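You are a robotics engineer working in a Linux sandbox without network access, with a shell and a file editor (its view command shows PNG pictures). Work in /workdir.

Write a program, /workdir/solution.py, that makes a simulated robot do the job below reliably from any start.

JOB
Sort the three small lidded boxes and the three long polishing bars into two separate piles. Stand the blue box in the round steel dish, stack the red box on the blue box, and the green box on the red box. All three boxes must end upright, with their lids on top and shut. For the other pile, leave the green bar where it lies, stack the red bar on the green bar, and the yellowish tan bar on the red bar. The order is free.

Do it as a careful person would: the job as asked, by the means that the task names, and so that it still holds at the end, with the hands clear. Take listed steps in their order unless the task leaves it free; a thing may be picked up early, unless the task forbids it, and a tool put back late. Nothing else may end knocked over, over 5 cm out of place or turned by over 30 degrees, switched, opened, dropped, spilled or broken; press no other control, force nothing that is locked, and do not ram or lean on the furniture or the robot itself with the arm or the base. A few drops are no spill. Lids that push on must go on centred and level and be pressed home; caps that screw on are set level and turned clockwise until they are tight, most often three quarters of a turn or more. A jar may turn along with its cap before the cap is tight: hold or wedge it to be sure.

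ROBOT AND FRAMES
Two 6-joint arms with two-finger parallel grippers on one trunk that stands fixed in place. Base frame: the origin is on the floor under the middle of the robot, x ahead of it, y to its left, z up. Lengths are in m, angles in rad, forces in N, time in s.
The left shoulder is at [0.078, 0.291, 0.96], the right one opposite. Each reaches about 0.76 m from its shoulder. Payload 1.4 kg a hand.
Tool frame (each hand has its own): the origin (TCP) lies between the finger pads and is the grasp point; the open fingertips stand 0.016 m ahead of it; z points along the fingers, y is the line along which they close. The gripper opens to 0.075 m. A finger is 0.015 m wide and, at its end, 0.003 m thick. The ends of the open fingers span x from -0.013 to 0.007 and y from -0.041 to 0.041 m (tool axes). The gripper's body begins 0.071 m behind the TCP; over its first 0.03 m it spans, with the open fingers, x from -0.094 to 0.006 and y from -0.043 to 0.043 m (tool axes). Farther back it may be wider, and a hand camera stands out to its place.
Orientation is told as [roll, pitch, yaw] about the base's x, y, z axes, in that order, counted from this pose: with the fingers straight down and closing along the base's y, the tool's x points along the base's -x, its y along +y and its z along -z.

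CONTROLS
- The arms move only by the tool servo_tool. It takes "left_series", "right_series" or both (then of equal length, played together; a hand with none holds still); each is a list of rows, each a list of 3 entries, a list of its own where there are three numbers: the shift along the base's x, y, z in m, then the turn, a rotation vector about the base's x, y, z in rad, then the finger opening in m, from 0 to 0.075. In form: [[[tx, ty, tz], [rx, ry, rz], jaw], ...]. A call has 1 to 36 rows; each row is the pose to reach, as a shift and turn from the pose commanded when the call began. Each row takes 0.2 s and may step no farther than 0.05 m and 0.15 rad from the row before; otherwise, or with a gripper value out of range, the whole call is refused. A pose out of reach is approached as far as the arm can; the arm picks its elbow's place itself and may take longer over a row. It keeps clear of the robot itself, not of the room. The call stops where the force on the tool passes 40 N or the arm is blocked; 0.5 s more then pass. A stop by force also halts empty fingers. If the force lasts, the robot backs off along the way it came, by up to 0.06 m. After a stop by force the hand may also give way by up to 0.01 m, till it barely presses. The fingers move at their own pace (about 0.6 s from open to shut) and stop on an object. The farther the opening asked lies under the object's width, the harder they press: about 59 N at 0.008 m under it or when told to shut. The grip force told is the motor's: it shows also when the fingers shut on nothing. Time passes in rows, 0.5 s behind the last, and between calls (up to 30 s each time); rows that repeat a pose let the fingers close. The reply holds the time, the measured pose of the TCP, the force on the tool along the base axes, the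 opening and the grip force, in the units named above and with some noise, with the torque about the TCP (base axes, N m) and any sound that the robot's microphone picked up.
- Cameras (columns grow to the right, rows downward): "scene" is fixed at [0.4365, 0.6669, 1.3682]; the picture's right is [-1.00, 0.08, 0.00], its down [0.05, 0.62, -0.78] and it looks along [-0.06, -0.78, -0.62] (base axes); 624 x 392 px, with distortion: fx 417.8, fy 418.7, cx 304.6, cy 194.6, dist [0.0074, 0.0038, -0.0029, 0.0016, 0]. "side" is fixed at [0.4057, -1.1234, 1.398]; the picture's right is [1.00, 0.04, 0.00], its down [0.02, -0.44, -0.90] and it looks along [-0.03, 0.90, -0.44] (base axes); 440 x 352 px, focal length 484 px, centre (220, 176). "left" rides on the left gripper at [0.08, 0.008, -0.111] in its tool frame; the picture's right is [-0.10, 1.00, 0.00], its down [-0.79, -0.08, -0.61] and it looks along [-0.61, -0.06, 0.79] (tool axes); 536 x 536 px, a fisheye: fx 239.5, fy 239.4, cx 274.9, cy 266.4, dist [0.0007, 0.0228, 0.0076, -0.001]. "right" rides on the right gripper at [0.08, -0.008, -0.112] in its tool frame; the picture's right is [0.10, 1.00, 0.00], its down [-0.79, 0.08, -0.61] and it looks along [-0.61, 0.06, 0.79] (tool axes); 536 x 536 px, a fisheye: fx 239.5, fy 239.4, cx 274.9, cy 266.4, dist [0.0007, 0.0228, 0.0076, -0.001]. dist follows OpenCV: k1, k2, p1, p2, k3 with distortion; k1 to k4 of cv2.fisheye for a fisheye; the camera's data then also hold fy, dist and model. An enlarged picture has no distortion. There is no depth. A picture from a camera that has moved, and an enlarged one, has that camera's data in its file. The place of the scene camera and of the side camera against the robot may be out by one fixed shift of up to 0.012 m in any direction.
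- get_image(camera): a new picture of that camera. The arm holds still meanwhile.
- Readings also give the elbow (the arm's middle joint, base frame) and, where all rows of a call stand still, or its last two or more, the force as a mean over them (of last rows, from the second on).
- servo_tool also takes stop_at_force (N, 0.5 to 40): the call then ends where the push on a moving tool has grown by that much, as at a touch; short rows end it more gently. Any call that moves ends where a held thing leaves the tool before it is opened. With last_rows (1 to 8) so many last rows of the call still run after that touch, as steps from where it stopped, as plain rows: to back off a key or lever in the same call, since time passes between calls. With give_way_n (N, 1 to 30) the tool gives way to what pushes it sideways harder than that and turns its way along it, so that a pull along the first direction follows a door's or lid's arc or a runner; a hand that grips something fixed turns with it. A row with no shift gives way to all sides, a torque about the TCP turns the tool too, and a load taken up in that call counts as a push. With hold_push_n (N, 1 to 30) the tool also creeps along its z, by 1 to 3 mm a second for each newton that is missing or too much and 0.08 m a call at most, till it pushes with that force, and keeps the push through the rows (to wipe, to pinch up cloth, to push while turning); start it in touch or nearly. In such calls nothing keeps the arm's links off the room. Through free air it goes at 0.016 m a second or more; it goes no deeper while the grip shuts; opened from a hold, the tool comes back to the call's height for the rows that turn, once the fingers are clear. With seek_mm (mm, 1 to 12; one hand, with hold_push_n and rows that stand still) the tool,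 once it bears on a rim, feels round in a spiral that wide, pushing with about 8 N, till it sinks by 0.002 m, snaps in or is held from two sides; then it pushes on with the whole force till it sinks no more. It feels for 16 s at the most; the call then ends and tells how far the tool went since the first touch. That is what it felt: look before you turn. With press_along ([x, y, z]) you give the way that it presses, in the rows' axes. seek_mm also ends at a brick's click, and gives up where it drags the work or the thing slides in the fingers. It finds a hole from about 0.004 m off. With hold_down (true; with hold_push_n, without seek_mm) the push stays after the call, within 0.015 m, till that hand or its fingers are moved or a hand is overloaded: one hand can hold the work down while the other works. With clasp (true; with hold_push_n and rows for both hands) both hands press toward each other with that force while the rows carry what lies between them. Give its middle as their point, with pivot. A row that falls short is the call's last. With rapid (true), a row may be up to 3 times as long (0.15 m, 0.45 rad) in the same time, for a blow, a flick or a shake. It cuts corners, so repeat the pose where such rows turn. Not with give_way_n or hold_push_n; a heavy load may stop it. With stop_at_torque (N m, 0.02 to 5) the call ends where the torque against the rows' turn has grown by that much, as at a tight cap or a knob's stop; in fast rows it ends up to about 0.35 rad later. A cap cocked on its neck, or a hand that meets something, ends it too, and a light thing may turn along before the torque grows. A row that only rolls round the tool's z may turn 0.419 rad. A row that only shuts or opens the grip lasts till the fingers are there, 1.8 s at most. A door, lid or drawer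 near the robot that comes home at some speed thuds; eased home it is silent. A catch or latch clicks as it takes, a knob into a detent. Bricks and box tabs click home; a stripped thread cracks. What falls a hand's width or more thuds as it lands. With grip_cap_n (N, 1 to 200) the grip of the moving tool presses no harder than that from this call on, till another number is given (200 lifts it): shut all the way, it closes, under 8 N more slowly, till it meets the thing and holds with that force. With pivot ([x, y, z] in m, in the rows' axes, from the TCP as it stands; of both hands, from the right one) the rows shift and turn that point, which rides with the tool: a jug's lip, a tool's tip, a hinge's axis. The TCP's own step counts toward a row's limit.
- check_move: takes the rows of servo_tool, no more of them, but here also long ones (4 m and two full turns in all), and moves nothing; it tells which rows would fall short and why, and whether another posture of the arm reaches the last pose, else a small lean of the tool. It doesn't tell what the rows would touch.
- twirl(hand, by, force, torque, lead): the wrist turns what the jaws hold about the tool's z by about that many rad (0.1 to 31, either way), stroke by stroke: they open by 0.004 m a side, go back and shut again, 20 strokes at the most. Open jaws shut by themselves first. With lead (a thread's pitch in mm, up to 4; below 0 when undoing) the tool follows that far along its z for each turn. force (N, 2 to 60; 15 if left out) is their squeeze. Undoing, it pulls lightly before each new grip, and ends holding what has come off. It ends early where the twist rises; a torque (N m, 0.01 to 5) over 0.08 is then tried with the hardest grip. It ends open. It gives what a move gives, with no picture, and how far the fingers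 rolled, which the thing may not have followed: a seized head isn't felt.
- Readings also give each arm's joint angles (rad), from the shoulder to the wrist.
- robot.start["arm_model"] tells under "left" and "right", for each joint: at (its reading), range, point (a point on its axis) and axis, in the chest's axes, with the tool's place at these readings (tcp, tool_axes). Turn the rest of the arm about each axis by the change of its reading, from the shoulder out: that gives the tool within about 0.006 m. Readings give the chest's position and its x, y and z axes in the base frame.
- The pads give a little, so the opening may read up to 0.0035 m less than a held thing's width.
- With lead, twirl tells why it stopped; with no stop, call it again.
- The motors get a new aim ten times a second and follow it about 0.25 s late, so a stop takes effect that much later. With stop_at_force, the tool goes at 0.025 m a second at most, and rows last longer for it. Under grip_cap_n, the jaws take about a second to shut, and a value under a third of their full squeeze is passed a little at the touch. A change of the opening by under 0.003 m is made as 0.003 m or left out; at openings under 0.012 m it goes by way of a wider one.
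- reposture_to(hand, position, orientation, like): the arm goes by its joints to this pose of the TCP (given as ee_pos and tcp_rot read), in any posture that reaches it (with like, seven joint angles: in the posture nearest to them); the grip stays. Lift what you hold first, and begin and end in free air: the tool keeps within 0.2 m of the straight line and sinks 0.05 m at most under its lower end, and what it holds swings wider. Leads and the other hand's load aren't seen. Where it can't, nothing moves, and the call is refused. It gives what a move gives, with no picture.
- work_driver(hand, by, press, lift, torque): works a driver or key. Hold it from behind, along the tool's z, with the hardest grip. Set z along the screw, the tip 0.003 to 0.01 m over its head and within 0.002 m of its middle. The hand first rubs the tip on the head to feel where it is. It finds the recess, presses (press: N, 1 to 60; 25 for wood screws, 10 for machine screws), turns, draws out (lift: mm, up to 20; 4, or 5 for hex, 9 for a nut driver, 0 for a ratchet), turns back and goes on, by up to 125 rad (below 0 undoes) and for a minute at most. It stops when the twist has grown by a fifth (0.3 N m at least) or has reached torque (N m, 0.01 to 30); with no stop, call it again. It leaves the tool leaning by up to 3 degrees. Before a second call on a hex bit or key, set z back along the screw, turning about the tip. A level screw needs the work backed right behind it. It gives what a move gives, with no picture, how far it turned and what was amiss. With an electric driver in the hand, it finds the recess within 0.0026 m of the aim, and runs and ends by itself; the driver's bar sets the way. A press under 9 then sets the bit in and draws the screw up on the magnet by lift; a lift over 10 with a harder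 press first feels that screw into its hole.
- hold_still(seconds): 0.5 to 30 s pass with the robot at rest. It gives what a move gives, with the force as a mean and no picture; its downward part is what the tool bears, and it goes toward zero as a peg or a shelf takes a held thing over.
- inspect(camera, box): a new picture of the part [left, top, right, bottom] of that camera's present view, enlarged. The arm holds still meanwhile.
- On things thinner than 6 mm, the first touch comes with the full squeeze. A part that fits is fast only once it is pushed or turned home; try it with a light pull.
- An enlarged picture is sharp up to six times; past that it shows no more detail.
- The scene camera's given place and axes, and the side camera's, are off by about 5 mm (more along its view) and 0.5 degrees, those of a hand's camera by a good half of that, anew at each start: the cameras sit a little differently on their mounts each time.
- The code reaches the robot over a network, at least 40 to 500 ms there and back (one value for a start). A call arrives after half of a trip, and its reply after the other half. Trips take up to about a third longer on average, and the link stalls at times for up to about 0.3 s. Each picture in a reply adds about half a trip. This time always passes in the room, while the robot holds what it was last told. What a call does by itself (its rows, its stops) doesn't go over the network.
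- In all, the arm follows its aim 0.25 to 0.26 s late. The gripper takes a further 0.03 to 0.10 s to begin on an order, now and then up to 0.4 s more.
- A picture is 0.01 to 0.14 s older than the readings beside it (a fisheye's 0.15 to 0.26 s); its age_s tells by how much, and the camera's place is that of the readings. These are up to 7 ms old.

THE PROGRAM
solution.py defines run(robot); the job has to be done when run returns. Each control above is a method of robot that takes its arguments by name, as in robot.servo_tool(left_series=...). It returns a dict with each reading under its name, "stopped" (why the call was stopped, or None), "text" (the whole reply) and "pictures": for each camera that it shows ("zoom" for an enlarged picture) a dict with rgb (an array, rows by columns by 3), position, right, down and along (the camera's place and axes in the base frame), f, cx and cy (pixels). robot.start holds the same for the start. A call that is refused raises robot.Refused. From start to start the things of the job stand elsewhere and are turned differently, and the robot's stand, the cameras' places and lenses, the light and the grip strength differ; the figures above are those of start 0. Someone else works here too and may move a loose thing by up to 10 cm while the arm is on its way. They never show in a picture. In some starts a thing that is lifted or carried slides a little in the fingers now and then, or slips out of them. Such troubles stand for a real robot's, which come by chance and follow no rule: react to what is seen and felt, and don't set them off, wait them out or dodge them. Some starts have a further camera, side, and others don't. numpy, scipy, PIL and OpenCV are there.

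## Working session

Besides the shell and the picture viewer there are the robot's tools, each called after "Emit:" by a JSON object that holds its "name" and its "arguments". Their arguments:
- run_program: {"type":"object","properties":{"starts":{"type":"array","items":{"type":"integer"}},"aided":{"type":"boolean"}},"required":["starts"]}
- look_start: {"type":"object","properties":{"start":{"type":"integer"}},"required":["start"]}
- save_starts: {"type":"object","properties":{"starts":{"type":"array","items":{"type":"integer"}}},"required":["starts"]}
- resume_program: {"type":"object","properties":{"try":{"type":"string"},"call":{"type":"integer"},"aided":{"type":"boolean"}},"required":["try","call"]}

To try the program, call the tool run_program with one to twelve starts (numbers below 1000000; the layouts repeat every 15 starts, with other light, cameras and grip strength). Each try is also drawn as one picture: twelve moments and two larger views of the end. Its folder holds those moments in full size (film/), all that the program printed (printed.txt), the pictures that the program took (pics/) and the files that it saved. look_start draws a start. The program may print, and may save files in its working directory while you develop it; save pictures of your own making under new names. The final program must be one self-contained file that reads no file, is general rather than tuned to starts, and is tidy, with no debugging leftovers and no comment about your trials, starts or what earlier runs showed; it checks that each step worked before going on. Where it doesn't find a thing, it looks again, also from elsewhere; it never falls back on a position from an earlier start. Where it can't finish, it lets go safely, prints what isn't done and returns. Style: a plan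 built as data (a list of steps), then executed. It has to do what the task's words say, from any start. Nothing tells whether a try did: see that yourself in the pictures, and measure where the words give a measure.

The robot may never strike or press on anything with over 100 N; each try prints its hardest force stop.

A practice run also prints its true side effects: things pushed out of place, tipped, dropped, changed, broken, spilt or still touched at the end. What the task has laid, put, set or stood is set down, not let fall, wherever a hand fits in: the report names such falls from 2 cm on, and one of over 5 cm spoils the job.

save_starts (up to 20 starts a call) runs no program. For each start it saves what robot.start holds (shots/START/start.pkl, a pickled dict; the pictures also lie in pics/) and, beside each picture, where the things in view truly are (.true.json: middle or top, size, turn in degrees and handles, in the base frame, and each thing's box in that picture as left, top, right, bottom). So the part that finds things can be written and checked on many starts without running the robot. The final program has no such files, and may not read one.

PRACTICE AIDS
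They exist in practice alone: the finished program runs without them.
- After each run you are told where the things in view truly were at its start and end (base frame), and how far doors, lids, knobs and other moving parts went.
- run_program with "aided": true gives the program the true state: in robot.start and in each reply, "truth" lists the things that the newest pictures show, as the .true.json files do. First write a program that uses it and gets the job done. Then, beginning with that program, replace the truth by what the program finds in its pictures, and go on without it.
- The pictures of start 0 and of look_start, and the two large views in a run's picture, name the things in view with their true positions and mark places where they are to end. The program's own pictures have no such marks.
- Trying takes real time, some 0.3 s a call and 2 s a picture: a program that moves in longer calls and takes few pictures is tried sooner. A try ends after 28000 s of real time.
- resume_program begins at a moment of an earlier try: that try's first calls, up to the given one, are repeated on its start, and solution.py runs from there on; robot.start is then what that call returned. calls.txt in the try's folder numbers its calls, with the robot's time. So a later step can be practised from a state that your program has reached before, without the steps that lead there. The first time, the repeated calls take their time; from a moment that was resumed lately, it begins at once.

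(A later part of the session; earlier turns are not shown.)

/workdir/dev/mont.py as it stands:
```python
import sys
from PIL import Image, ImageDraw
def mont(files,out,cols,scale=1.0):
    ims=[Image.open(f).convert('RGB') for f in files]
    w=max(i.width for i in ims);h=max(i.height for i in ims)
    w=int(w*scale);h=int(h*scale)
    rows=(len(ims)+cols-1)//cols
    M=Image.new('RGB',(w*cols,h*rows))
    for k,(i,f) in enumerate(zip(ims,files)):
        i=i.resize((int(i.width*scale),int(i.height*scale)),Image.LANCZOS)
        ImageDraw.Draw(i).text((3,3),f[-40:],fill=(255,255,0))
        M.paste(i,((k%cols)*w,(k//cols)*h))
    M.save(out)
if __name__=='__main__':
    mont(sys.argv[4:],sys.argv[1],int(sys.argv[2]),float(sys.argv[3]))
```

View /workdir/view/a.png

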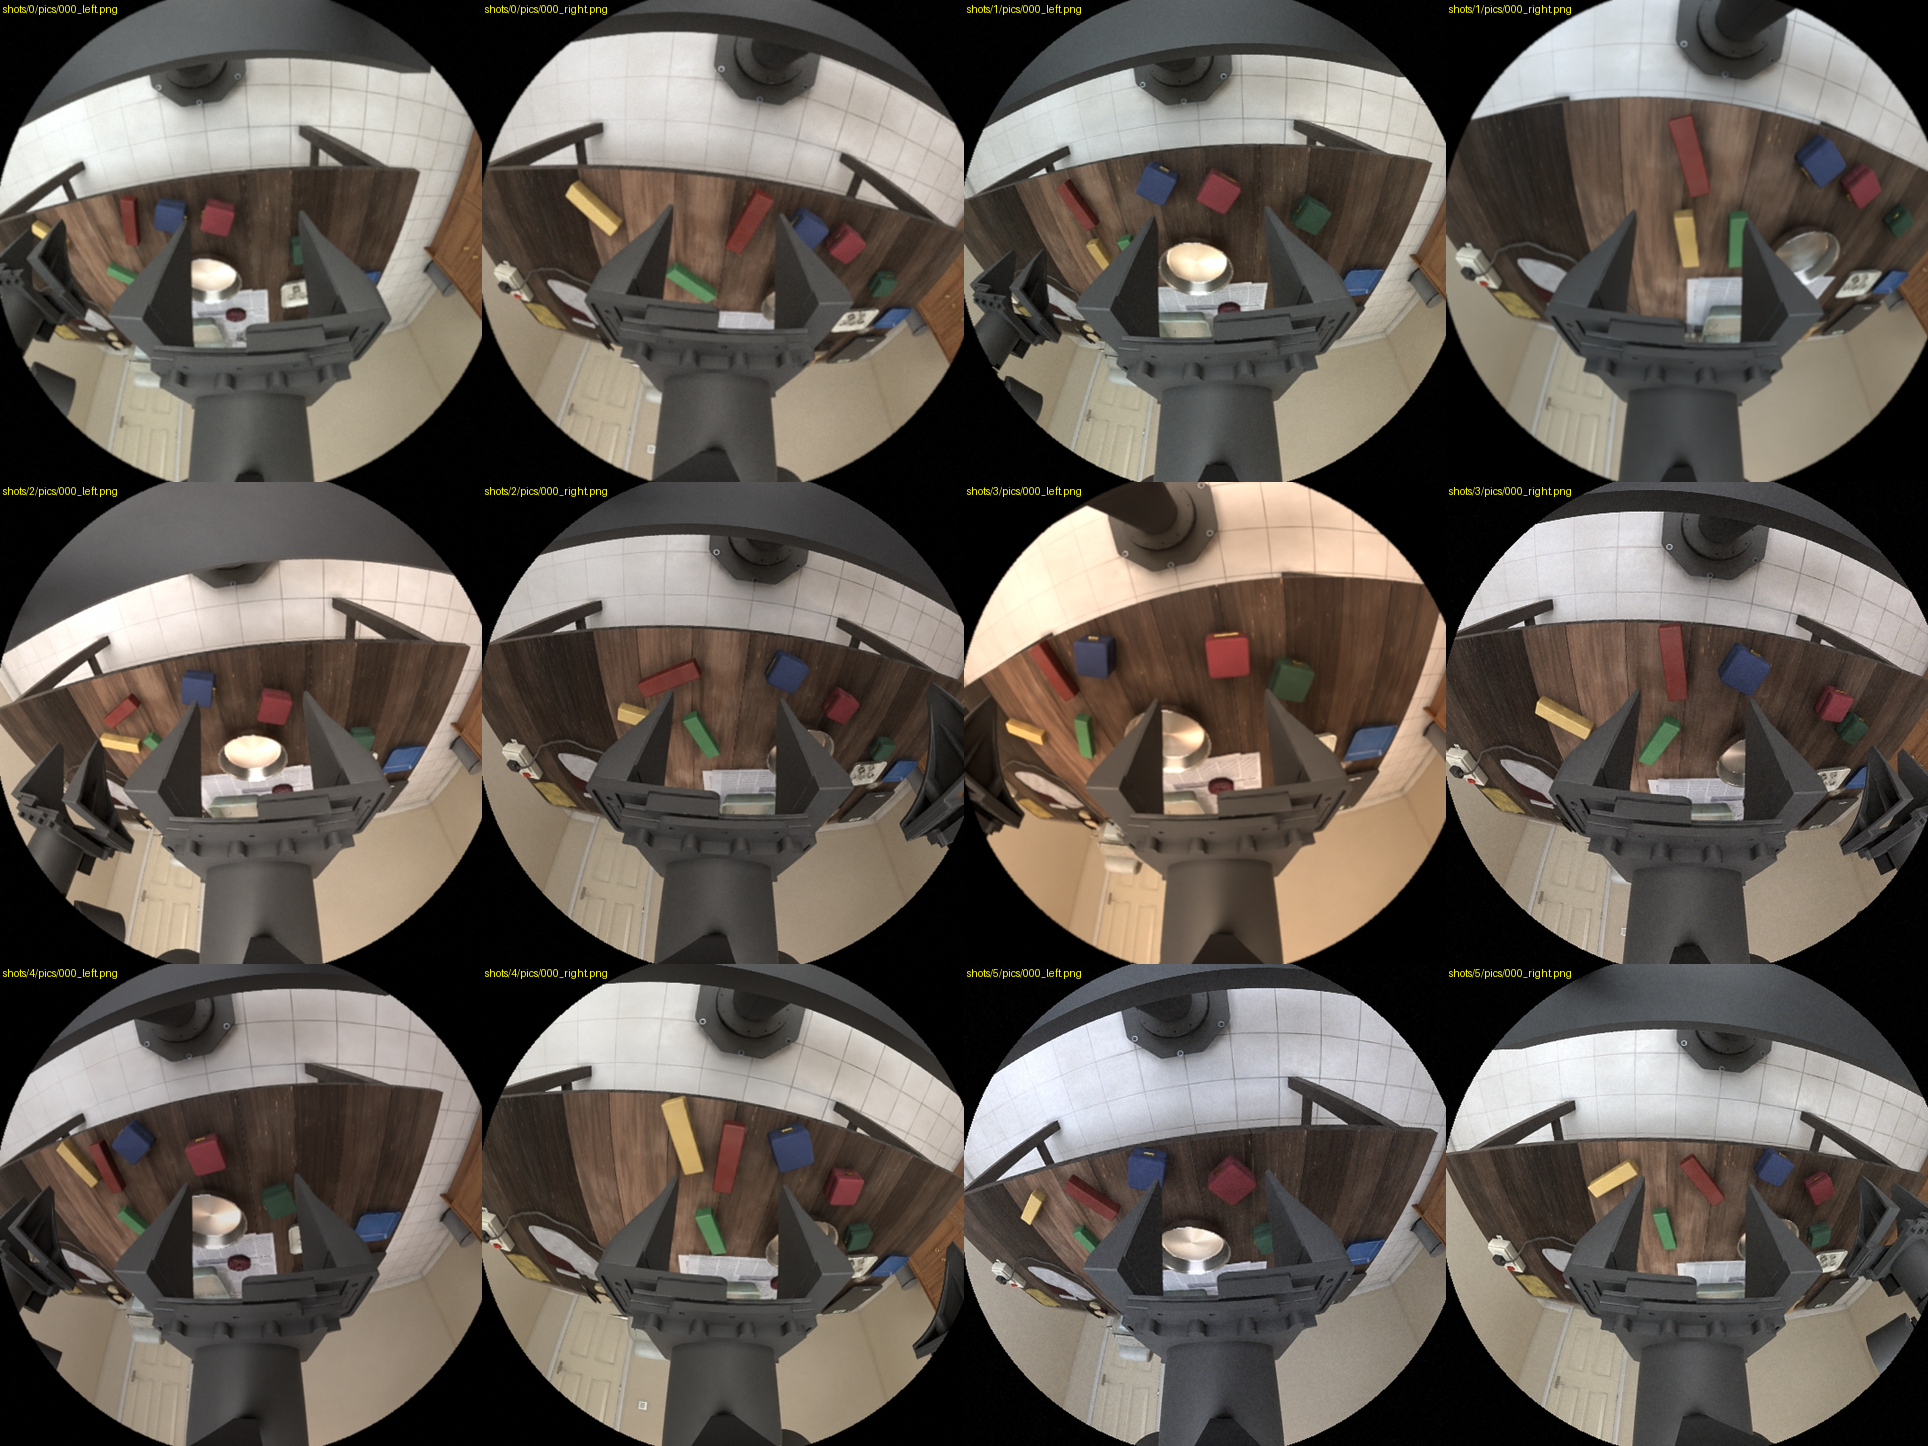

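View /workdir/view/b.png

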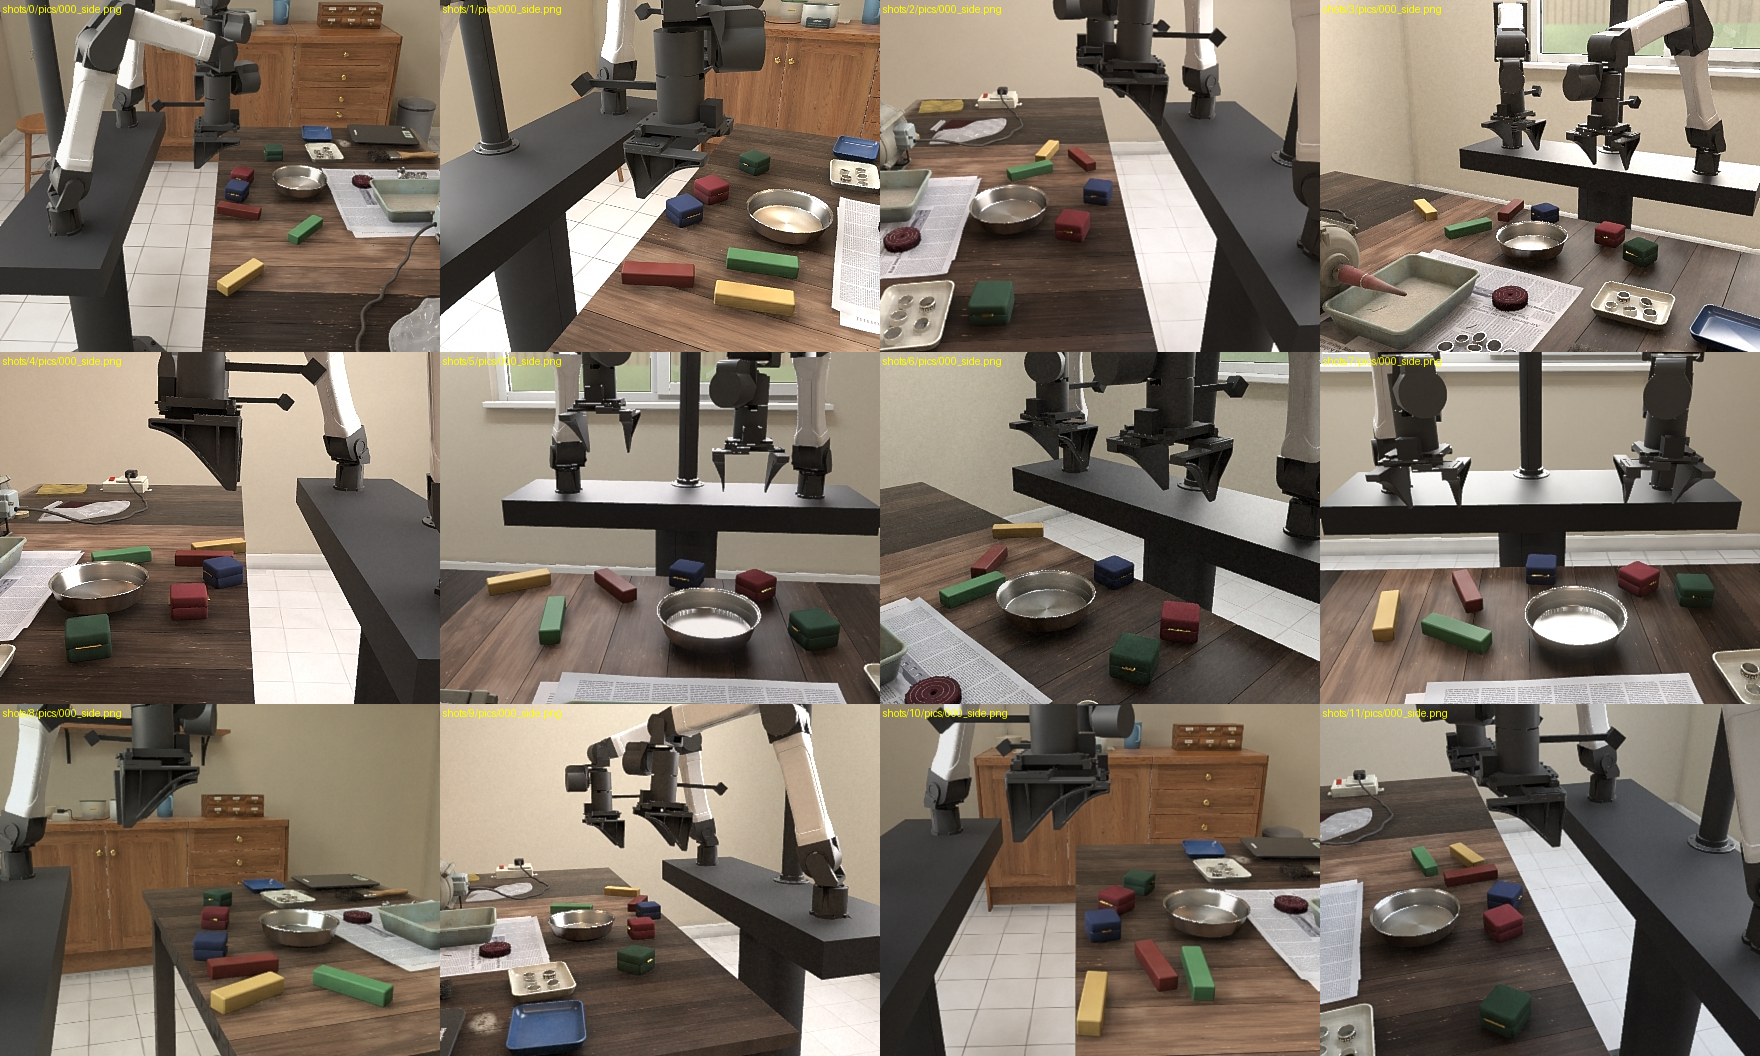

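```bash
cd /workdir; cat > solution.py <<'E'
import numpy as np, pickle, time, os
from scipy.spatial.transform import Rotation as Rot
LOG=[]
def run(robot):
    print('cwd',os.getcwd(), [a for a in dir(robot) if not a.startswith('_')])
    st=robot.start
    print(list(st))
    last=[st]
    def rec(tag,r):
        LOG.append((tag,r)); 
        if 'left_ee_pos' in r: last[0]=r
        print('==',tag,list(r.get('pictures',{})),r.get('stopped'),[k for k in r if k not in st]); print(r['text'])
        return r
    def move(hand,pos,yaw,jaw,**kw):
        p=np.array(last[0][hand+'_ee_pos']); R=Rot.from_euler('xyz',last[0][hand+'_tcp_rot'])
        d=np.array(pos)-p; rv=(Rot.from_euler('z',yaw)*R.inv()).as_rotvec()
        n=int(max(np.ceil(np.linalg.norm(d)/0.03),np.ceil(np.linalg.norm(rv)/0.12),1))
        rows=[[list(d*(k+1)/n),list(rv*(k+1)/n),jaw] for k in range(n)]
        return rec(f'move {hand} {pos} {yaw}',robot.servo_tool(**{hand+'_series':rows},**kw))
    T={t['name']:t for t in st['truth']} if isinstance(st['truth'],list) else None
    print(st['truth'])
    b=T['red ring box lid']; c=np.array(b['centre']); 
    yaw=np.arctan2(b['axis'][1],b['axis'][0])-np.pi/2; yaw=(yaw+np.pi/2)%np.pi-np.pi/2
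    x,y,x2,y2=b['box']
    rec('insp',robot.inspect(camera='scene',box=[220,170,330,280]))
    rec('chk',robot.check_move(left_series=[[[0.1,0,0],[0,0,0],0.07],[[0.9,0,0],[0,0,0],0.07]]))
    move('left',[c[0],c[1],0.90],yaw,0.075)
    move('left',[c[0],c[1],0.90],yaw,0.075)
    rec('img',robot.get_image(camera='left'))
    rec('insp',robot.inspect(camera='left',box=[190,140,350,300]))
    move('left',[c[0],c[1],0.84],yaw,0.075)
    move('left',[c[0],c[1],0.84],yaw,0.075)
    rec('hold',robot.hold_still(seconds=0.5))
    rec('img',robot.get_image(camera='left'))
    rec('insp',robot.inspect(camera='left',box=[190,140,350,300]))
    rec('insp',robot.inspect(camera='left',box=[130,100,410,380]))
    rec('insp',robot.inspect(camera='side',box=[120,60,300,240]))
    pickle.dump(LOG,open('log.pkl','wb'))
E
```

```text
(no output)
```

Emit:
{"name": "run_program", "arguments": {"starts": [0], "aided": true}}

```text
start 0: the program crashed; ended at 0 s after 0 calls; force stops 0; side effects: none; picture: runs/002_start0/film.png
truly, at the start (base frame, m): ring box middle [0.409, 0.021, 0.77], turned 159.0 degrees; steel parts dish middle [0.579, 0.063, 0.781], turned 5.0 degrees; ring box middle [0.424, 0.109, 0.77], turned -23.0 degrees; blue ring box lid middle [0.409, 0.021, 0.791], turned to -0.0 degrees (shut 0.0, open 95.0); ring box middle [0.523, 0.28, 0.77], turned -85.0 degrees; red ring box lid middle [0.424, 0.109, 0.791], turned to -0.0 degrees (shut 0.0, open 95.0); red rouge bar middle [0.414, -0.073, 0.772], turned 73.0 degrees; green compound bar middle [0.571, -0.155, 0.772], turned 140.0 degrees; new tan compound bar middle [0.418, -0.336, 0.772], turned -43.0 degrees; green ring box lid middle [0.523, 0.28, 0.791], turned to -0.0 degrees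 (shut 0.0, open 95.0)
truly, at the end (base frame, m): ring box middle [0.409, 0.021, 0.77], turned 159.0 degrees; steel parts dish middle [0.579, 0.063, 0.781], turned 5.0 degrees; ring box middle [0.424, 0.109, 0.77], turned -23.0 degrees; blue ring box lid middle [0.409, 0.021, 0.791], turned to -0.0 degrees (shut 0.0, open 95.0); ring box middle [0.523, 0.28, 0.77], turned -85.0 degrees; red ring box lid middle [0.424, 0.109, 0.791], turned to -0.0 degrees (shut 0.0, open 95.0); red rouge bar middle [0.414, -0.073, 0.772], turned 73.0 degrees; green compound bar middle [0.571, -0.155, 0.772], turned 140.0 degrees; new tan compound bar middle [0.418, -0.336, 0.772], turned -43.0 degrees; green ring box lid middle [0.523, 0.28, 0.791], turned to -0.0 degrees (shut 0.0, open 95.0)
truly, parts that move: blue ring box lid turns from 0 (shut) to 95 (open) degrees: -0 at the start, -0 to -0 on the way, -0 at the end; red ring box lid turns from 0 (shut) to 95 (open) degrees: -0 at the start, -0 to -0 on the way, -0 at the end; green ring box lid turns from 0 (shut) to 95 (open) degrees: -0 at the start, -0 to -0 on the way, -0 at the end
cwd /workdir/runs/002_start0 ['Refused', 'start']
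['stopped', 'text', 'clock', 'left_ee_pos', 'left_tcp_rot', 'left_contact_force', 'left_moment', 'left_gripper_width', 'left_gripper_force', 'left_joint angles', 'left_elbow', 'right_ee_pos', 'right_tcp_rot', 'right_contact_force', 'right_moment', 'right_gripper_width', 'right_gripper_force', 'right_joint angles', 'right_elbow', 'chest position', 'chest axes', 'truth', 'pictures', 'arm_model']
[{'name': 'ring box', 'centre': [0.409, 0.021, 0.77], 'size': [0.054, 0.054, 0.02], 'yaw': 159.0, 'tilt': 0, 'foot_top_z': [0.76, 0.78]}, {'name': 'steel parts dish', 'centre': [0.579, 0.063, 0.781], 'size': [0.15, 0.146, 0.042], 'yaw': 5.0, 'tilt': 0, 'foot_top_z': [0.76, 0.802]}, {'name': 'ring box', 'centre': [0.424, 0.109, 0.77], 'size': [0.054, 0.054, 0.02], 'yaw': -23.0, 'tilt': 0, 'foot_top_z': [0.76, 0.78]}, {'name': 'blue ring box lid', 'centre': [0.409, 0.021, 0.791], 'moves': 'turns', 'axis': [0.93, -0.36, 0.0], 'pivot': [0.399, -0.005, 0.78], 'now': -0.0, 'shut_open': [0.0, 95.0]}, {'name': 'ring box', 'centre': [0.523, 0.28, 0.77], 'size': [0.054, 0.054, 0.02], 'yaw': -85.0, 'tilt': 0, 'foot_top_z': [0.76, 0.78]}, {'name': 'red ring box lid', 'centre': [0.424, 0.109, 0.791], 'moves': 'turns', 'axis': [-0.92, 0.39, 0.0], 'pivot': [0.435, 0.135, 0.78], 'now': -0.0, 'shut_open': [0.0, 95.0]}, {'name': 'red rouge bar', 'centre': [0.414, -0.073, 0.772], 'size': [0.03, 0.11, 0.024], 'yaw': 73.0, 'tilt': 0, 'foot_top_z': [0.76, 0.784]}, {'name': 'green compound bar', 'centre': [0.571, -0.155, 0.772], 'size': [0.03, 0.11, 0.024], 'yaw': 140.0, 'tilt': 0, 'foot_top_z': [0.76, 0.784]}, {'name': 'new tan compound bar', 'centre': [0.418, -0.336, 0.772], 'size': [0.03, 0.11, 0.024], 'yaw': -43.0, 'tilt': 0, 'foot_top_z': [0.76, 0.784]}, {'name': 'green ring box lid', 'centre': [0.523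, 0.28, 0.791], 'moves': 'turns', 'axis': [-0.08, 1.0, 0.0], 'pivot': [0.551, 0.282, 0.78], 'now': -0.0, 'shut_open': [0.0, 95.0]}]
Traceback (most recent call last):
  File "solution.py", line 24, in run
    x,y,x2,y2=b['box']
              ~^^^^^^^
KeyError: 'box'
```

```bash
cd /workdir; sed -i "/x,y,x2,y2=b/d" solution.py; cat runs/002_start0/calls.txt; ls runs/002_start0
```

```text
film
film.png
pics
printed.txt
solution.pycat: runs/002_start0/calls.txt: No such file or directory
```

Emit:
{"name": "run_program", "arguments": {"starts": [0], "aided": true}}

```text
start 0: the program ran to its end; ended at 8 s after 13 calls; force stops 0; side effects: none; picture: runs/003_start0/film.png
truly, at the start (base frame, m): ring box middle [0.409, 0.021, 0.77], turned 159.0 degrees; steel parts dish middle [0.579, 0.063, 0.781], turned 5.0 degrees; ring box middle [0.424, 0.109, 0.77], turned -23.0 degrees; blue ring box lid middle [0.409, 0.021, 0.791], turned to -0.0 degrees (shut 0.0, open 95.0); ring box middle [0.523, 0.28, 0.77], turned -85.0 degrees; red ring box lid middle [0.424, 0.109, 0.791], turned to -0.0 degrees (shut 0.0, open 95.0); red rouge bar middle [0.414, -0.073, 0.772], turned 73.0 degrees; green compound bar middle [0.571, -0.155, 0.772], turned 140.0 degrees; new tan compound bar middle [0.418, -0.336, 0.772], turned -43.0 degrees; green ring box lid middle [0.523, 0.28, 0.791], turned to -0.0 degrees (shut 0.0, open 95.0)
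truly, at the end (base frame, m): ring box middle [0.409, 0.021, 0.77], turned 159.0 degrees; steel parts dish middle [0.579, 0.063, 0.781], turned 5.0 degrees; ring box middle [0.424, 0.109, 0.77], turned -23.0 degrees; blue ring box lid middle [0.409, 0.021, 0.791], turned to -0.0 degrees (shut 0.0, open 95.0); ring box middle [0.523, 0.28, 0.77], turned -85.0 degrees; red ring box lid middle [0.424, 0.109, 0.791], turned to -0.0 degrees (shut 0.0, open 95.0); red rouge bar middle [0.414, -0.073, 0.772], turned 73.0 degrees; green compound bar middle [0.571, -0.155, 0.772], turned 140.0 degrees; new tan compound bar middle [0.418, -0.336, 0.772], turned -43.0 degrees; green ring box lid middle [0.523, 0.28, 0.791], turned to -0.0 degrees (shut 0.0, open 95.0); mid-size patterned cast silver ring middle [0.67, 0.278, 0.77], turned 174.0 degrees; small cast silver signet ring middle [0.666, 0.316, 0.768], turned -119.0 degrees; small narrow plain cast silver ring middle [0.704, 0.268, 0.768], turned -27.0 degrees; casting dish middle [0.685, 0.3, 0.769], turned 94.0 degrees; mid-size cast silver signet ring middle [0.703, 0.301, 0.769], turned 40.0 degrees; red polishing mop middle [0.765, 0.106, 0.769], turned 90.0 degrees
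truly, parts that move: blue ring box lid turns from 0 (shut) to 95 (open) degrees: -0 at the start, -0 to -0 on the way, -0 at the end; red ring box lid turns from 0 (shut) to 95 (open) degrees: -0 at the start, -0 to -0 on the way, -0 at the end; green ring box lid turns from 0 (shut) to 95 (open) degrees: -0 at the start, -0 to -0 on the way, -0 at the end

right_moment: [-0.01, 0.03, -0.01]
right_gripper_width: 0.075
right_gripper_force: 0.1
right_joint angles: [0.562, 0.311, 0.0, 1.618, 1.206, 1.562, 0.562]
right_elbow: [0.1451, -0.2461, 1.2108]
left joints allow a turn about the tool's z of: [3.665, -0.349]
chest position: [-0.0, 0.0, 0.9601]
chest axes: [[1.0, 0.0, 0.0], [0.0, 1.0, 0.0], [0.0, 0.0, 1.0]]
== move left [np.float64(0.424), np.float64(0.109), 0.84] 1.1698467014288028 [] None ["left joints allow a turn about the tool's z of"]
clock: 5.9
left_ee_pos: [0.423, 0.1103, 0.8373]
left_tcp_rot: [0.005, 0.0, 1.175]
left_contact_force: [5.4, -1.6, 0.6]
left_moment: [-0.04, 0.04, -0.07]
left_gripper_width: 0.075
left_gripper_force: 0.0
left_joint angles: [0.375, 0.632, 0.0, 1.567, 0.948, 1.573, 1.55]
left_elbow: [0.2239, 0.2359, 1.173]
right_ee_pos: [0.3139, -0.1109, 0.9411]
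right_tcp_rot: [0.01, -0.002, 0.0]
right_contact_force: [0.2, -0.1, -0.3]
right_moment: [0.01, 0.01, 0.05]
right_gripper_width: 0.075
right_gripper_force: 0.0
right_joint angles: [0.562, 0.311, 0.0, 1.618, 1.206, 1.562, 0.562]
right_elbow: [0.1451, -0.2461, 1.2108]
left joints allow a turn about the tool's z of: [3.665, -0.349]
chest position: [-0.0, 0.0, 0.9601]
chest axes: [[1.0, 0.0, 0.0], [0.0, 1.0, 0.0], [0.0, 0.0, 1.0]]
== hold [] None ['left_mean force', 'right_mean force']
clock: 7.0
left_ee_pos: [0.4228, 0.1105, 0.837]
left_tcp_rot: [0.005, -0.002, 1.175]
left_contact_force: [2.0, -0.8, 0.6]
left_mean force: [1.7, -0.61, 1.09]
left_moment: [-0.01, 0.05, 0.0]
left_gripper_width: 0.075
left_gripper_force: 0.1
left_joint angles: [0.374, 0.632, 0.0, 1.567, 0.948, 1.573, 1.55]
left_elbow: [0.2239, 0.2359, 1.173]
right_ee_pos: [0.3139, -0.111, 0.9411]
right_tcp_rot: [0.01, -0.002, 0.0]
right_contact_force: [0.2, 0.2, 0.1]
right_mean force: [0.01, 0.09, -0.12]
right_moment: [0.0, 0.03, -0.01]
right_gripper_width: 0.075
right_gripper_force: 0.1
right_joint angles: [0.562, 0.311, 0.0, 1.618, 1.206, 1.562, 0.562]
right_elbow: [0.1451, -0.2461, 1.2108]
chest position: [-0.0, 0.0, 0.9601]
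chest axes: [[1.0, 0.0, 0.0], [0.0, 1.0, 0.0], [0.0, 0.0, 1.0]]
== img ['left'] None ['taken']
taken
== insp ['zoom'] None ['2.92 times; it has an f, cx and cy of its own']
2.92 times; it has an f, cx and cy of its own
== insp ['zoom'] None ['1.40 times; it has an f, cx and cy of its own']
1.40 times; it has an f, cx and cy of its own
== insp ['zoom'] None ['1.96 times; it has an f, cx and cy of its own']
1.96 times; it has an f, cx and cy of its own
```

```bash
cd /workdir; d=runs/003_start0; ls $d $d/pics $d/film; cat $d/calls.txt; grep -v '^right_\|chest' $d/printed.txt | cut -c1-250 | sed -n 4,100p; for f in $d/pics/*zoom*.json; do echo $f; cat $f; echo; done
```

```text
runs/003_start0:
calls.txt
film
film.png
log.pkl
pics
printed.txt
solution.py

runs/003_start0/film:
00_0s.png
01_0s.png
02_0s.png
03_5s.png
04_5s.png
05_5s.png
06_5s.png
07_5s.png
08_5s.png
09_8s.png
10_8s.png
11_8s.png

runs/003_start0/pics:
000_left.json
000_left.png
000_right.json
000_right.png
000_scene.json
000_scene.png
000_side.json
000_side.png
001_zoom.json
001_zoom.png
005_left.json
005_left.png
006_zoom.json
006_zoom.png
011_left.json
011_left.png
012_zoom.json
012_zoom.png
013_zoom.json
013_zoom.png
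014_zoom.json
014_zoom.png
1 0.1 s inspect
2 0.3 s check_move
3 2.9 s servo_tool
4 3.7 s servo_tool
5 3.8 s get_image
6 4.0 s inspect
7 5.1 s servo_tool
8 5.9 s servo_tool
9 7.0 s hold_still
10 7.1 s get_image
11 7.3 s inspect
12 7.5 s inspect
13 7.7 s inspect
3.53 times; it has an f, cx and cy of its own
== chk [] None ['left hand would fall short']
left hand would fall short: row 1, 2 (row 1: joint 4 at its end (1 is at the shoulder); short by 0.038 m and 0.0 rad; no clear posture reaches the last pose from here)
== move left [np.float64(0.424), np.float64(0.109), 0.9] 1.1698467014288028 [] None ["left joints allow a turn about the tool's z of"]
clock: 2.9
left_ee_pos: [0.4206, 0.1082, 0.9031]
left_tcp_rot: [-0.006, 0.002, 1.164]
left_contact_force: [-5.8, 2.0, -1.7]
left_moment: [-0.03, 0.01, -0.08]
left_gripper_width: 0.075
left_gripper_force: 0.0
left_joint angles: [0.38, 0.548, 0.0, 1.431, 1.159, 1.569, 1.545]
left_elbow: [0.2061, 0.2419, 1.185]
left joints allow a turn about the tool's z of: [3.665, -0.349]
== move left [np.float64(0.424), np.float64(0.109), 0.9] 1.1698467014288028 [] None ["left joints allow a turn about the tool's z of"]
clock: 3.7
left_ee_pos: [0.4237, 0.1084, 0.8986]
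left_tcp_rot: [0.005, 0.0, 1.166]
left_contact_force: [-7.7, 2.8, -0.6]
left_moment: [-0.01, 0.07, -0.05]
left_gripper_width: 0.075
left_gripper_force: 0.0
left_joint angles: [0.377, 0.571, 0.0, 1.412, 1.164, 1.571, 1.543]
left_elbow: [0.2109, 0.24, 1.1822]
left joints allow a turn about the tool's z of: [3.665, -0.349]
== img ['left'] None ['taken']
taken
== insp ['zoom'] None ['2.92 times; it has an f, cx and cy of its own']
2.92 times; it has an f, cx and cy of its own
== move left [np.float64(0.424), np.float64(0.109), 0.84] 1.1698467014288028 [] None ["left joints allow a turn about the tool's z of"]
clock: 5.1
left_ee_pos: [0.4291, 0.1078, 0.8438]
left_tcp_rot: [-0.012, 0.0, 1.171]
left_contact_force: [0.8, -0.1, 2.2]
left_moment: [-0.05, 0.05, -0.08]
left_gripper_width: 0.075
left_gripper_force: 0.1
left_joint angles: [0.375, 0.632, 0.0, 1.539, 0.958, 1.571, 1.545]
left_elbow: [0.2239, 0.2359, 1.173]
left joints allow a turn about the tool's z of: [3.665, -0.349]
== move left [np.float64(0.424), np.float64(0.109), 0.84] 1.1698467014288028 [] None ["left joints allow a turn about the tool's z of"]
clock: 5.9
left_ee_pos: [0.423, 0.1103, 0.8373]
left_tcp_rot: [0.005, 0.0, 1.175]
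left_contact_force: [5.4, -1.6, 0.6]
left_moment: [-0.04, 0.04, -0.07]
left_gripper_width: 0.075
left_gripper_force: 0.0
left_joint angles: [0.375, 0.632, 0.0, 1.567, 0.948, 1.573, 1.55]
left_elbow: [0.2239, 0.2359, 1.173]
left joints allow a turn about the tool's z of: [3.665, -0.349]
== hold [] None ['left_mean force', 'right_mean force']
clock: 7.0
left_ee_pos: [0.4228, 0.1105, 0.837]
left_tcp_rot: [0.005, -0.002, 1.175]
left_contact_force: [2.0, -0.8, 0.6]
left_mean force: [1.7, -0.61, 1.09]
left_moment: [-0.01, 0.05, 0.0]
left_gripper_width: 0.075
left_gripper_force: 0.1
left_joint angles: [0.374, 0.632, 0.0, 1.567, 0.948, 1.573, 1.55]
left_elbow: [0.2239, 0.2359, 1.173]
== img ['left'] None ['taken']
taken
== insp ['zoom'] None ['2.92 times; it has an f, cx and cy of its own']
2.92 times; it has an f, cx and cy of its own
== insp ['zoom'] None ['1.40 times; it has an f, cx and cy of its own']
1.40 times; it has an f, cx and cy of its own
== insp ['zoom'] None ['1.96 times; it has an f, cx and cy of its own']
1.96 times; it has an f, cx and cy of its own
runs/003_start0/pics/001_zoom.json
{"position": [0.4365, 0.6669, 1.3682], "right": [-0.9966, 0.0828, 0.0], "down": [0.0517, 0.6221, -0.7812], "along": [-0.0646, -0.7785, -0.6243], "f": 1476.2, "cx": 416.7, "cy": 86.7, "age_s": 0.08}
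runs/003_start0/pics/006_zoom.json
{"position": [0.3856, 0.0384, 1.01], "right": [-0.8777, 0.4792, 0.0057], "down": [0.3822, 0.6929, 0.6114], "along": [0.2891, 0.5388, -0.7913], "f": 698.6, "cx": 285.6, "cy": 429.3, "age_s": 0.239}
runs/003_start0/pics/012_zoom.json
{"position": [0.3856, 0.0398, 0.9484], "right": [-0.8822, 0.4708, 0.0056], "down": [0.3753, 0.6959, 0.6123], "along": [0.2844, 0.5422, -0.7906], "f": 698.6, "cx": 285.6, "cy": 429.3, "age_s": 0.234}
runs/003_start0/pics/013_zoom.json
{"position": [0.3856, 0.0398, 0.9484], "right": [-0.8822, 0.4708, 0.0056], "down": [0.3753, 0.6959, 0.6123], "along": [0.2844, 0.5423, -0.7906], "f": 335.8, "cx": 279.9, "cy": 329.9, "age_s": 0.246}
runs/003_start0/pics/014_zoom.json
{"position": [0.4057, -1.1234, 1.398], "right": [0.9993, 0.0372, 0.0], "down": [0.0166, -0.4443, -0.8957], "along": [-0.0333, 0.8951, -0.4446], "f": 945.6, "cx": 239.6, "cy": 226.8, "age_s": 0.087}
```

View /workdir/runs/003_start0/film.png

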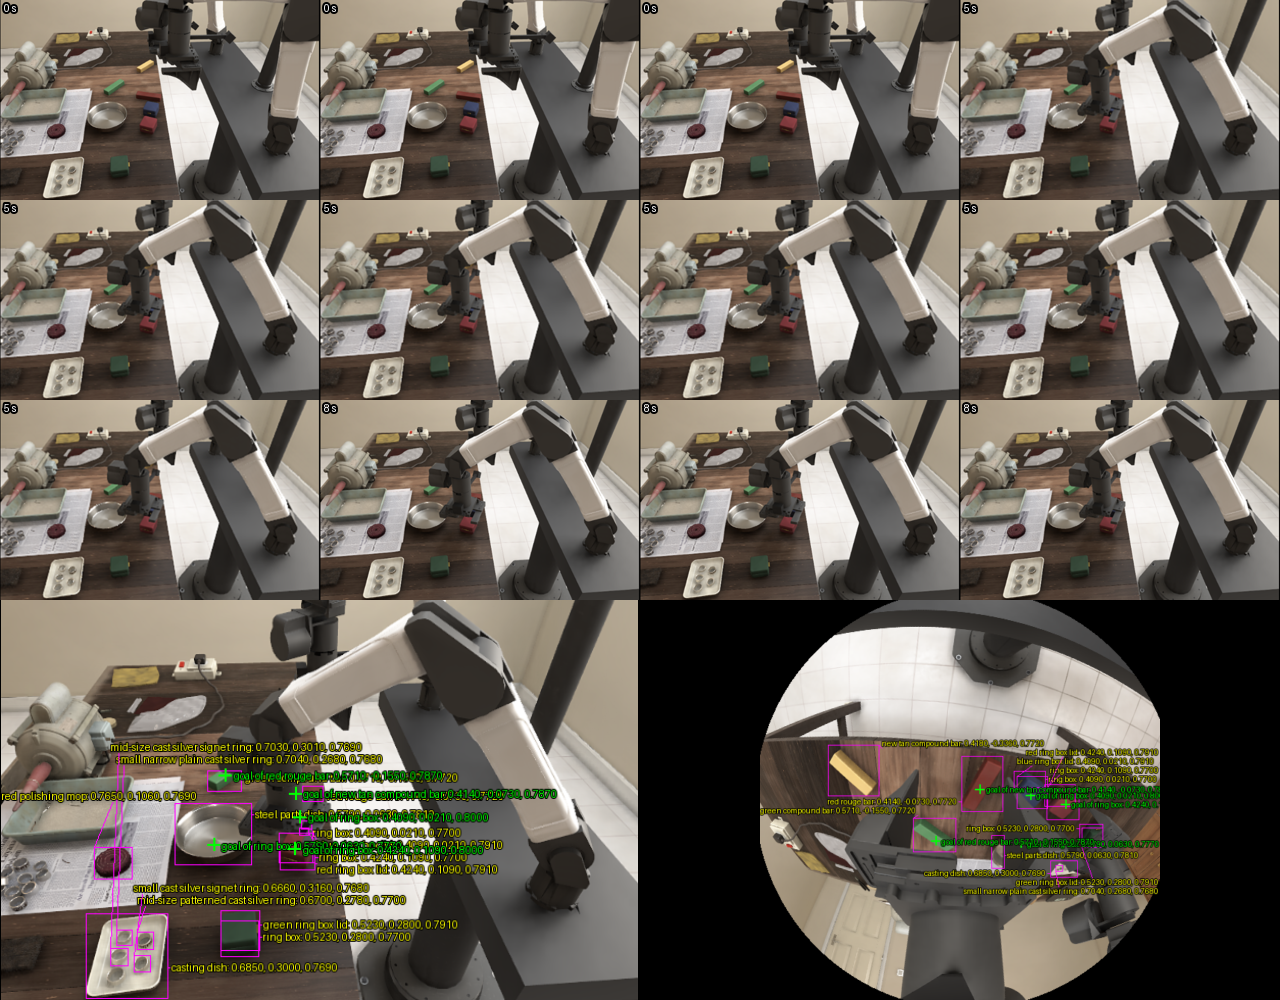

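```bash
cd /workdir; d=runs/003_start0/pics; python3 dev/mont.py view/a.png 4 1.0 $d/001_zoom.png $d/005_left.png $d/006_zoom.png $d/011_left.png $d/012_zoom.png $d/013_zoom.png $d/014_zoom.png; python3 -c "
from PIL import Image
import glob
for f in sorted(glob.glob('$d/*zoom.png')): print(f,Image.open(f).size)"
```

```text
runs/003_start0/pics/001_zoom.png (624, 388)
runs/003_start0/pics/006_zoom.png (536, 536)
runs/003_start0/pics/012_zoom.png (536, 536)
runs/003_start0/pics/013_zoom.png (536, 536)
runs/003_start0/pics/014_zoom.png (440, 352)
```

View /workdir/view/a.png

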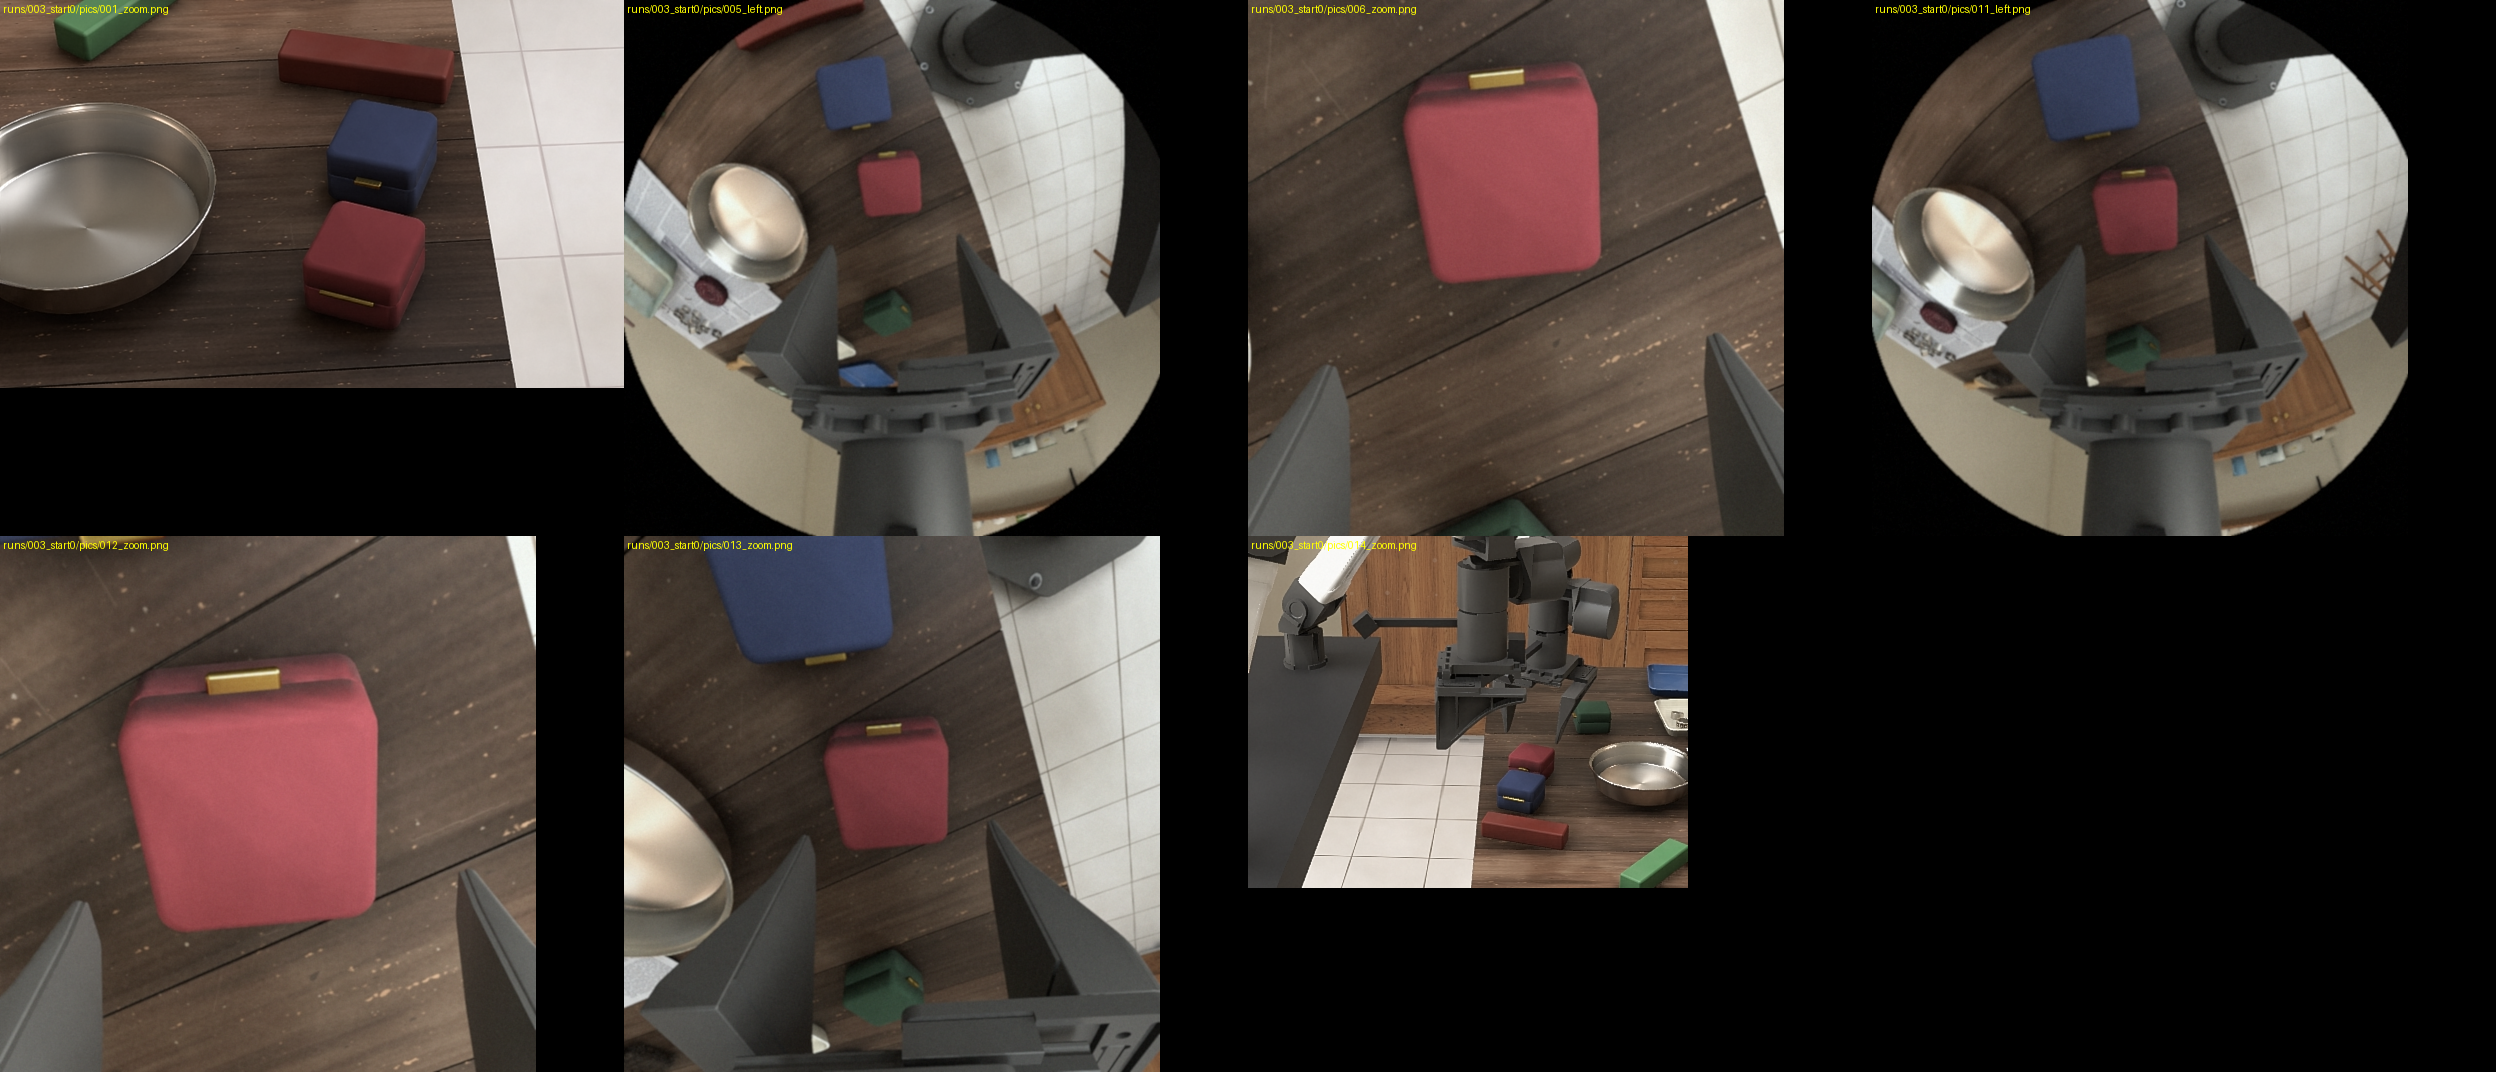

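```bash
cd /workdir; cat > dev/kin.py <<'E'
import pickle, numpy as np
from scipy.spatial.transform import Rotation as Rot
from scipy.optimize import least_squares
st=pickle.load(open('shots/0/start.pkl','rb'))
class Arm:
    def __init__(s,m,chest):
        s.at=np.array(m['at']); s.rng=np.array(m['range']); s.pt=np.array(m['point'])+chest; s.ax=np.array(m['axis'])
        s.tcp=np.array(m['tcp'])+chest; s.R=np.array(m['tool_axes']).T
    def fk(s,q):
        p=s.tcp.copy();R=s.R.copy()
        for j in range(6,-1,-1):
            if j==2: continue
            r=Rot.from_rotvec(s.ax[j]/np.linalg.norm(s.ax[j])*(q[j]-s.at[j])).as_matrix()
            p=s.pt[j]+r@(p-s.pt[j]);R=r@R
        return p,R
    def ik(s,p,R,q0=None):
        idx=[0,1,3,4,5,6]
        def f(x):
            q=np.zeros(7);q[idx]=x
            a,b=s.fk(q); return np.r_[a-p,0.2*Rot.from_matrix(b@R.T).as_rotvec()]
        r=least_squares(f,(s.at if q0 is None else q0)[idx]); q=np.zeros(7);q[idx]=r.x
        return q,np.linalg.norm(r.fun)
D=np.diag([-1.,1,-1])
if __name__=='__main__':
    A=Arm(st['arm_model']['left'],np.array(st['chest position']))
    for r in np.arange(0.2,0.75,0.05):
        out=[]
        for z in (0.77,0.85,0.9,0.93,0.96,0.99,1.02):
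            q,e=A.ik(np.array([0.06+r,0.3,z]),D)
            m=np.minimum(q-A.rng[:,0],A.rng[:,1]-q); m[2]=9
            out.append(f'{m.min():5.2f}(j{m.argmin()})' if e<1e-4 else '   --    ')
        print(f'{r:.2f}',*out)
E
python3 dev/kin.py
```

```text
0.20  0.59(j3)  0.72(j3)  0.54(j4)  0.42(j4)  0.29(j4)  0.17(j4)  0.06(j4)
0.25  0.81(j3)  0.74(j4)  0.53(j4)  0.41(j4)  0.30(j4)  0.18(j4)  0.06(j4)
0.30  0.96(j4)  0.68(j4)  0.49(j4)  0.38(j4)  0.26(j4)  0.14(j4)  0.02(j4)
0.35  0.84(j4)  0.59(j4)  0.41(j4)  0.30(j4)  0.18(j4)  0.06(j4) -0.08(j4)
0.40  0.70(j4)  0.46(j4)  0.28(j4)  0.17(j4)  0.03(j4) -0.13(j4)    --    
0.45  0.50(j4)  0.26(j4)  0.03(j4)    --        --        --        --    
0.50    --        --        --        --        --        --        --    
0.55    --        --        --        --        --        --        --    
0.60    --        --        --        --        --        --        --    
0.65    --        --        --        --        --        --        --    
0.70    --        --        --        --        --        --        --    
```

Emit:
{"name": "save_starts", "arguments": {"starts": [20,21,22,23,24,25,26,27,28,29,30,31,32,33,34,35,36,37,38,39]}}

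```text
shots/20: start.pkl, pics/000_scene.true.json, pics/000_right.true.json, pics/000_left.true.json, pics/000_side.true.json
shots/21: start.pkl, pics/000_scene.true.json, pics/000_right.true.json, pics/000_left.true.json, pics/000_side.true.json
shots/22: start.pkl, pics/000_scene.true.json, pics/000_right.true.json, pics/000_left.true.json, pics/000_side.true.json
shots/23: start.pkl, pics/000_scene.true.json, pics/000_right.true.json, pics/000_left.true.json, pics/000_side.true.json
shots/24: start.pkl, pics/000_scene.true.json, pics/000_right.true.json, pics/000_left.true.json, pics/000_side.true.json
shots/25: start.pkl, pics/000_scene.true.json, pics/000_right.true.json, pics/000_left.true.json, pics/000_side.true.json
shots/26: start.pkl, pics/000_scene.true.json, pics/000_right.true.json, pics/000_left.true.json, pics/000_side.true.json
shots/27: start.pkl, pics/000_scene.true.json, pics/000_right.true.json, pics/000_left.true.json, pics/000_side.true.json
shots/28: start.pkl, pics/000_scene.true.json, pics/000_right.true.json, pics/000_left.true.json, pics/000_side.true.json
shots/29: start.pkl, pics/000_scene.true.json, pics/000_right.true.json, pics/000_left.true.json, pics/000_side.true.json
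shots/30: start.pkl, pics/000_scene.true.json, pics/000_right.true.json, pics/000_left.true.json, pics/000_side.true.json
shots/31: start.pkl, pics/000_scene.true.json, pics/000_right.true.json, pics/000_left.true.json, pics/000_side.true.json
shots/32: start.pkl, pics/000_scene.true.json, pics/000_right.true.json, pics/000_left.true.json, pics/000_side.true.json
shots/33: start.pkl, pics/000_scene.true.json, pics/000_right.true.json, pics/000_left.true.json, pics/000_side.true.json
shots/34: start.pkl, pics/000_scene.true.json, pics/000_right.true.json, pics/000_left.true.json, pics/000_side.true.json
shots/35: start.pkl, pics/000_scene.true.json, pics/000_right.true.json, pics/000_left.true.json, pics/000_side.true.json
shots/36: start.pkl, pics/000_scene.true.json, pics/000_right.true.json, pics/000_left.true.json, pics/000_side.true.json
shots/37: start.pkl, pics/000_scene.true.json, pics/000_right.true.json, pics/000_left.true.json, pics/000_side.true.json
shots/38: start.pkl, pics/000_scene.true.json, pics/000_right.true.json, pics/000_left.true.json, pics/000_side.true.json
shots/39: start.pkl, pics/000_scene.true.json, pics/000_right.true.json, pics/000_left.true.json, pics/000_side.true.json
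```

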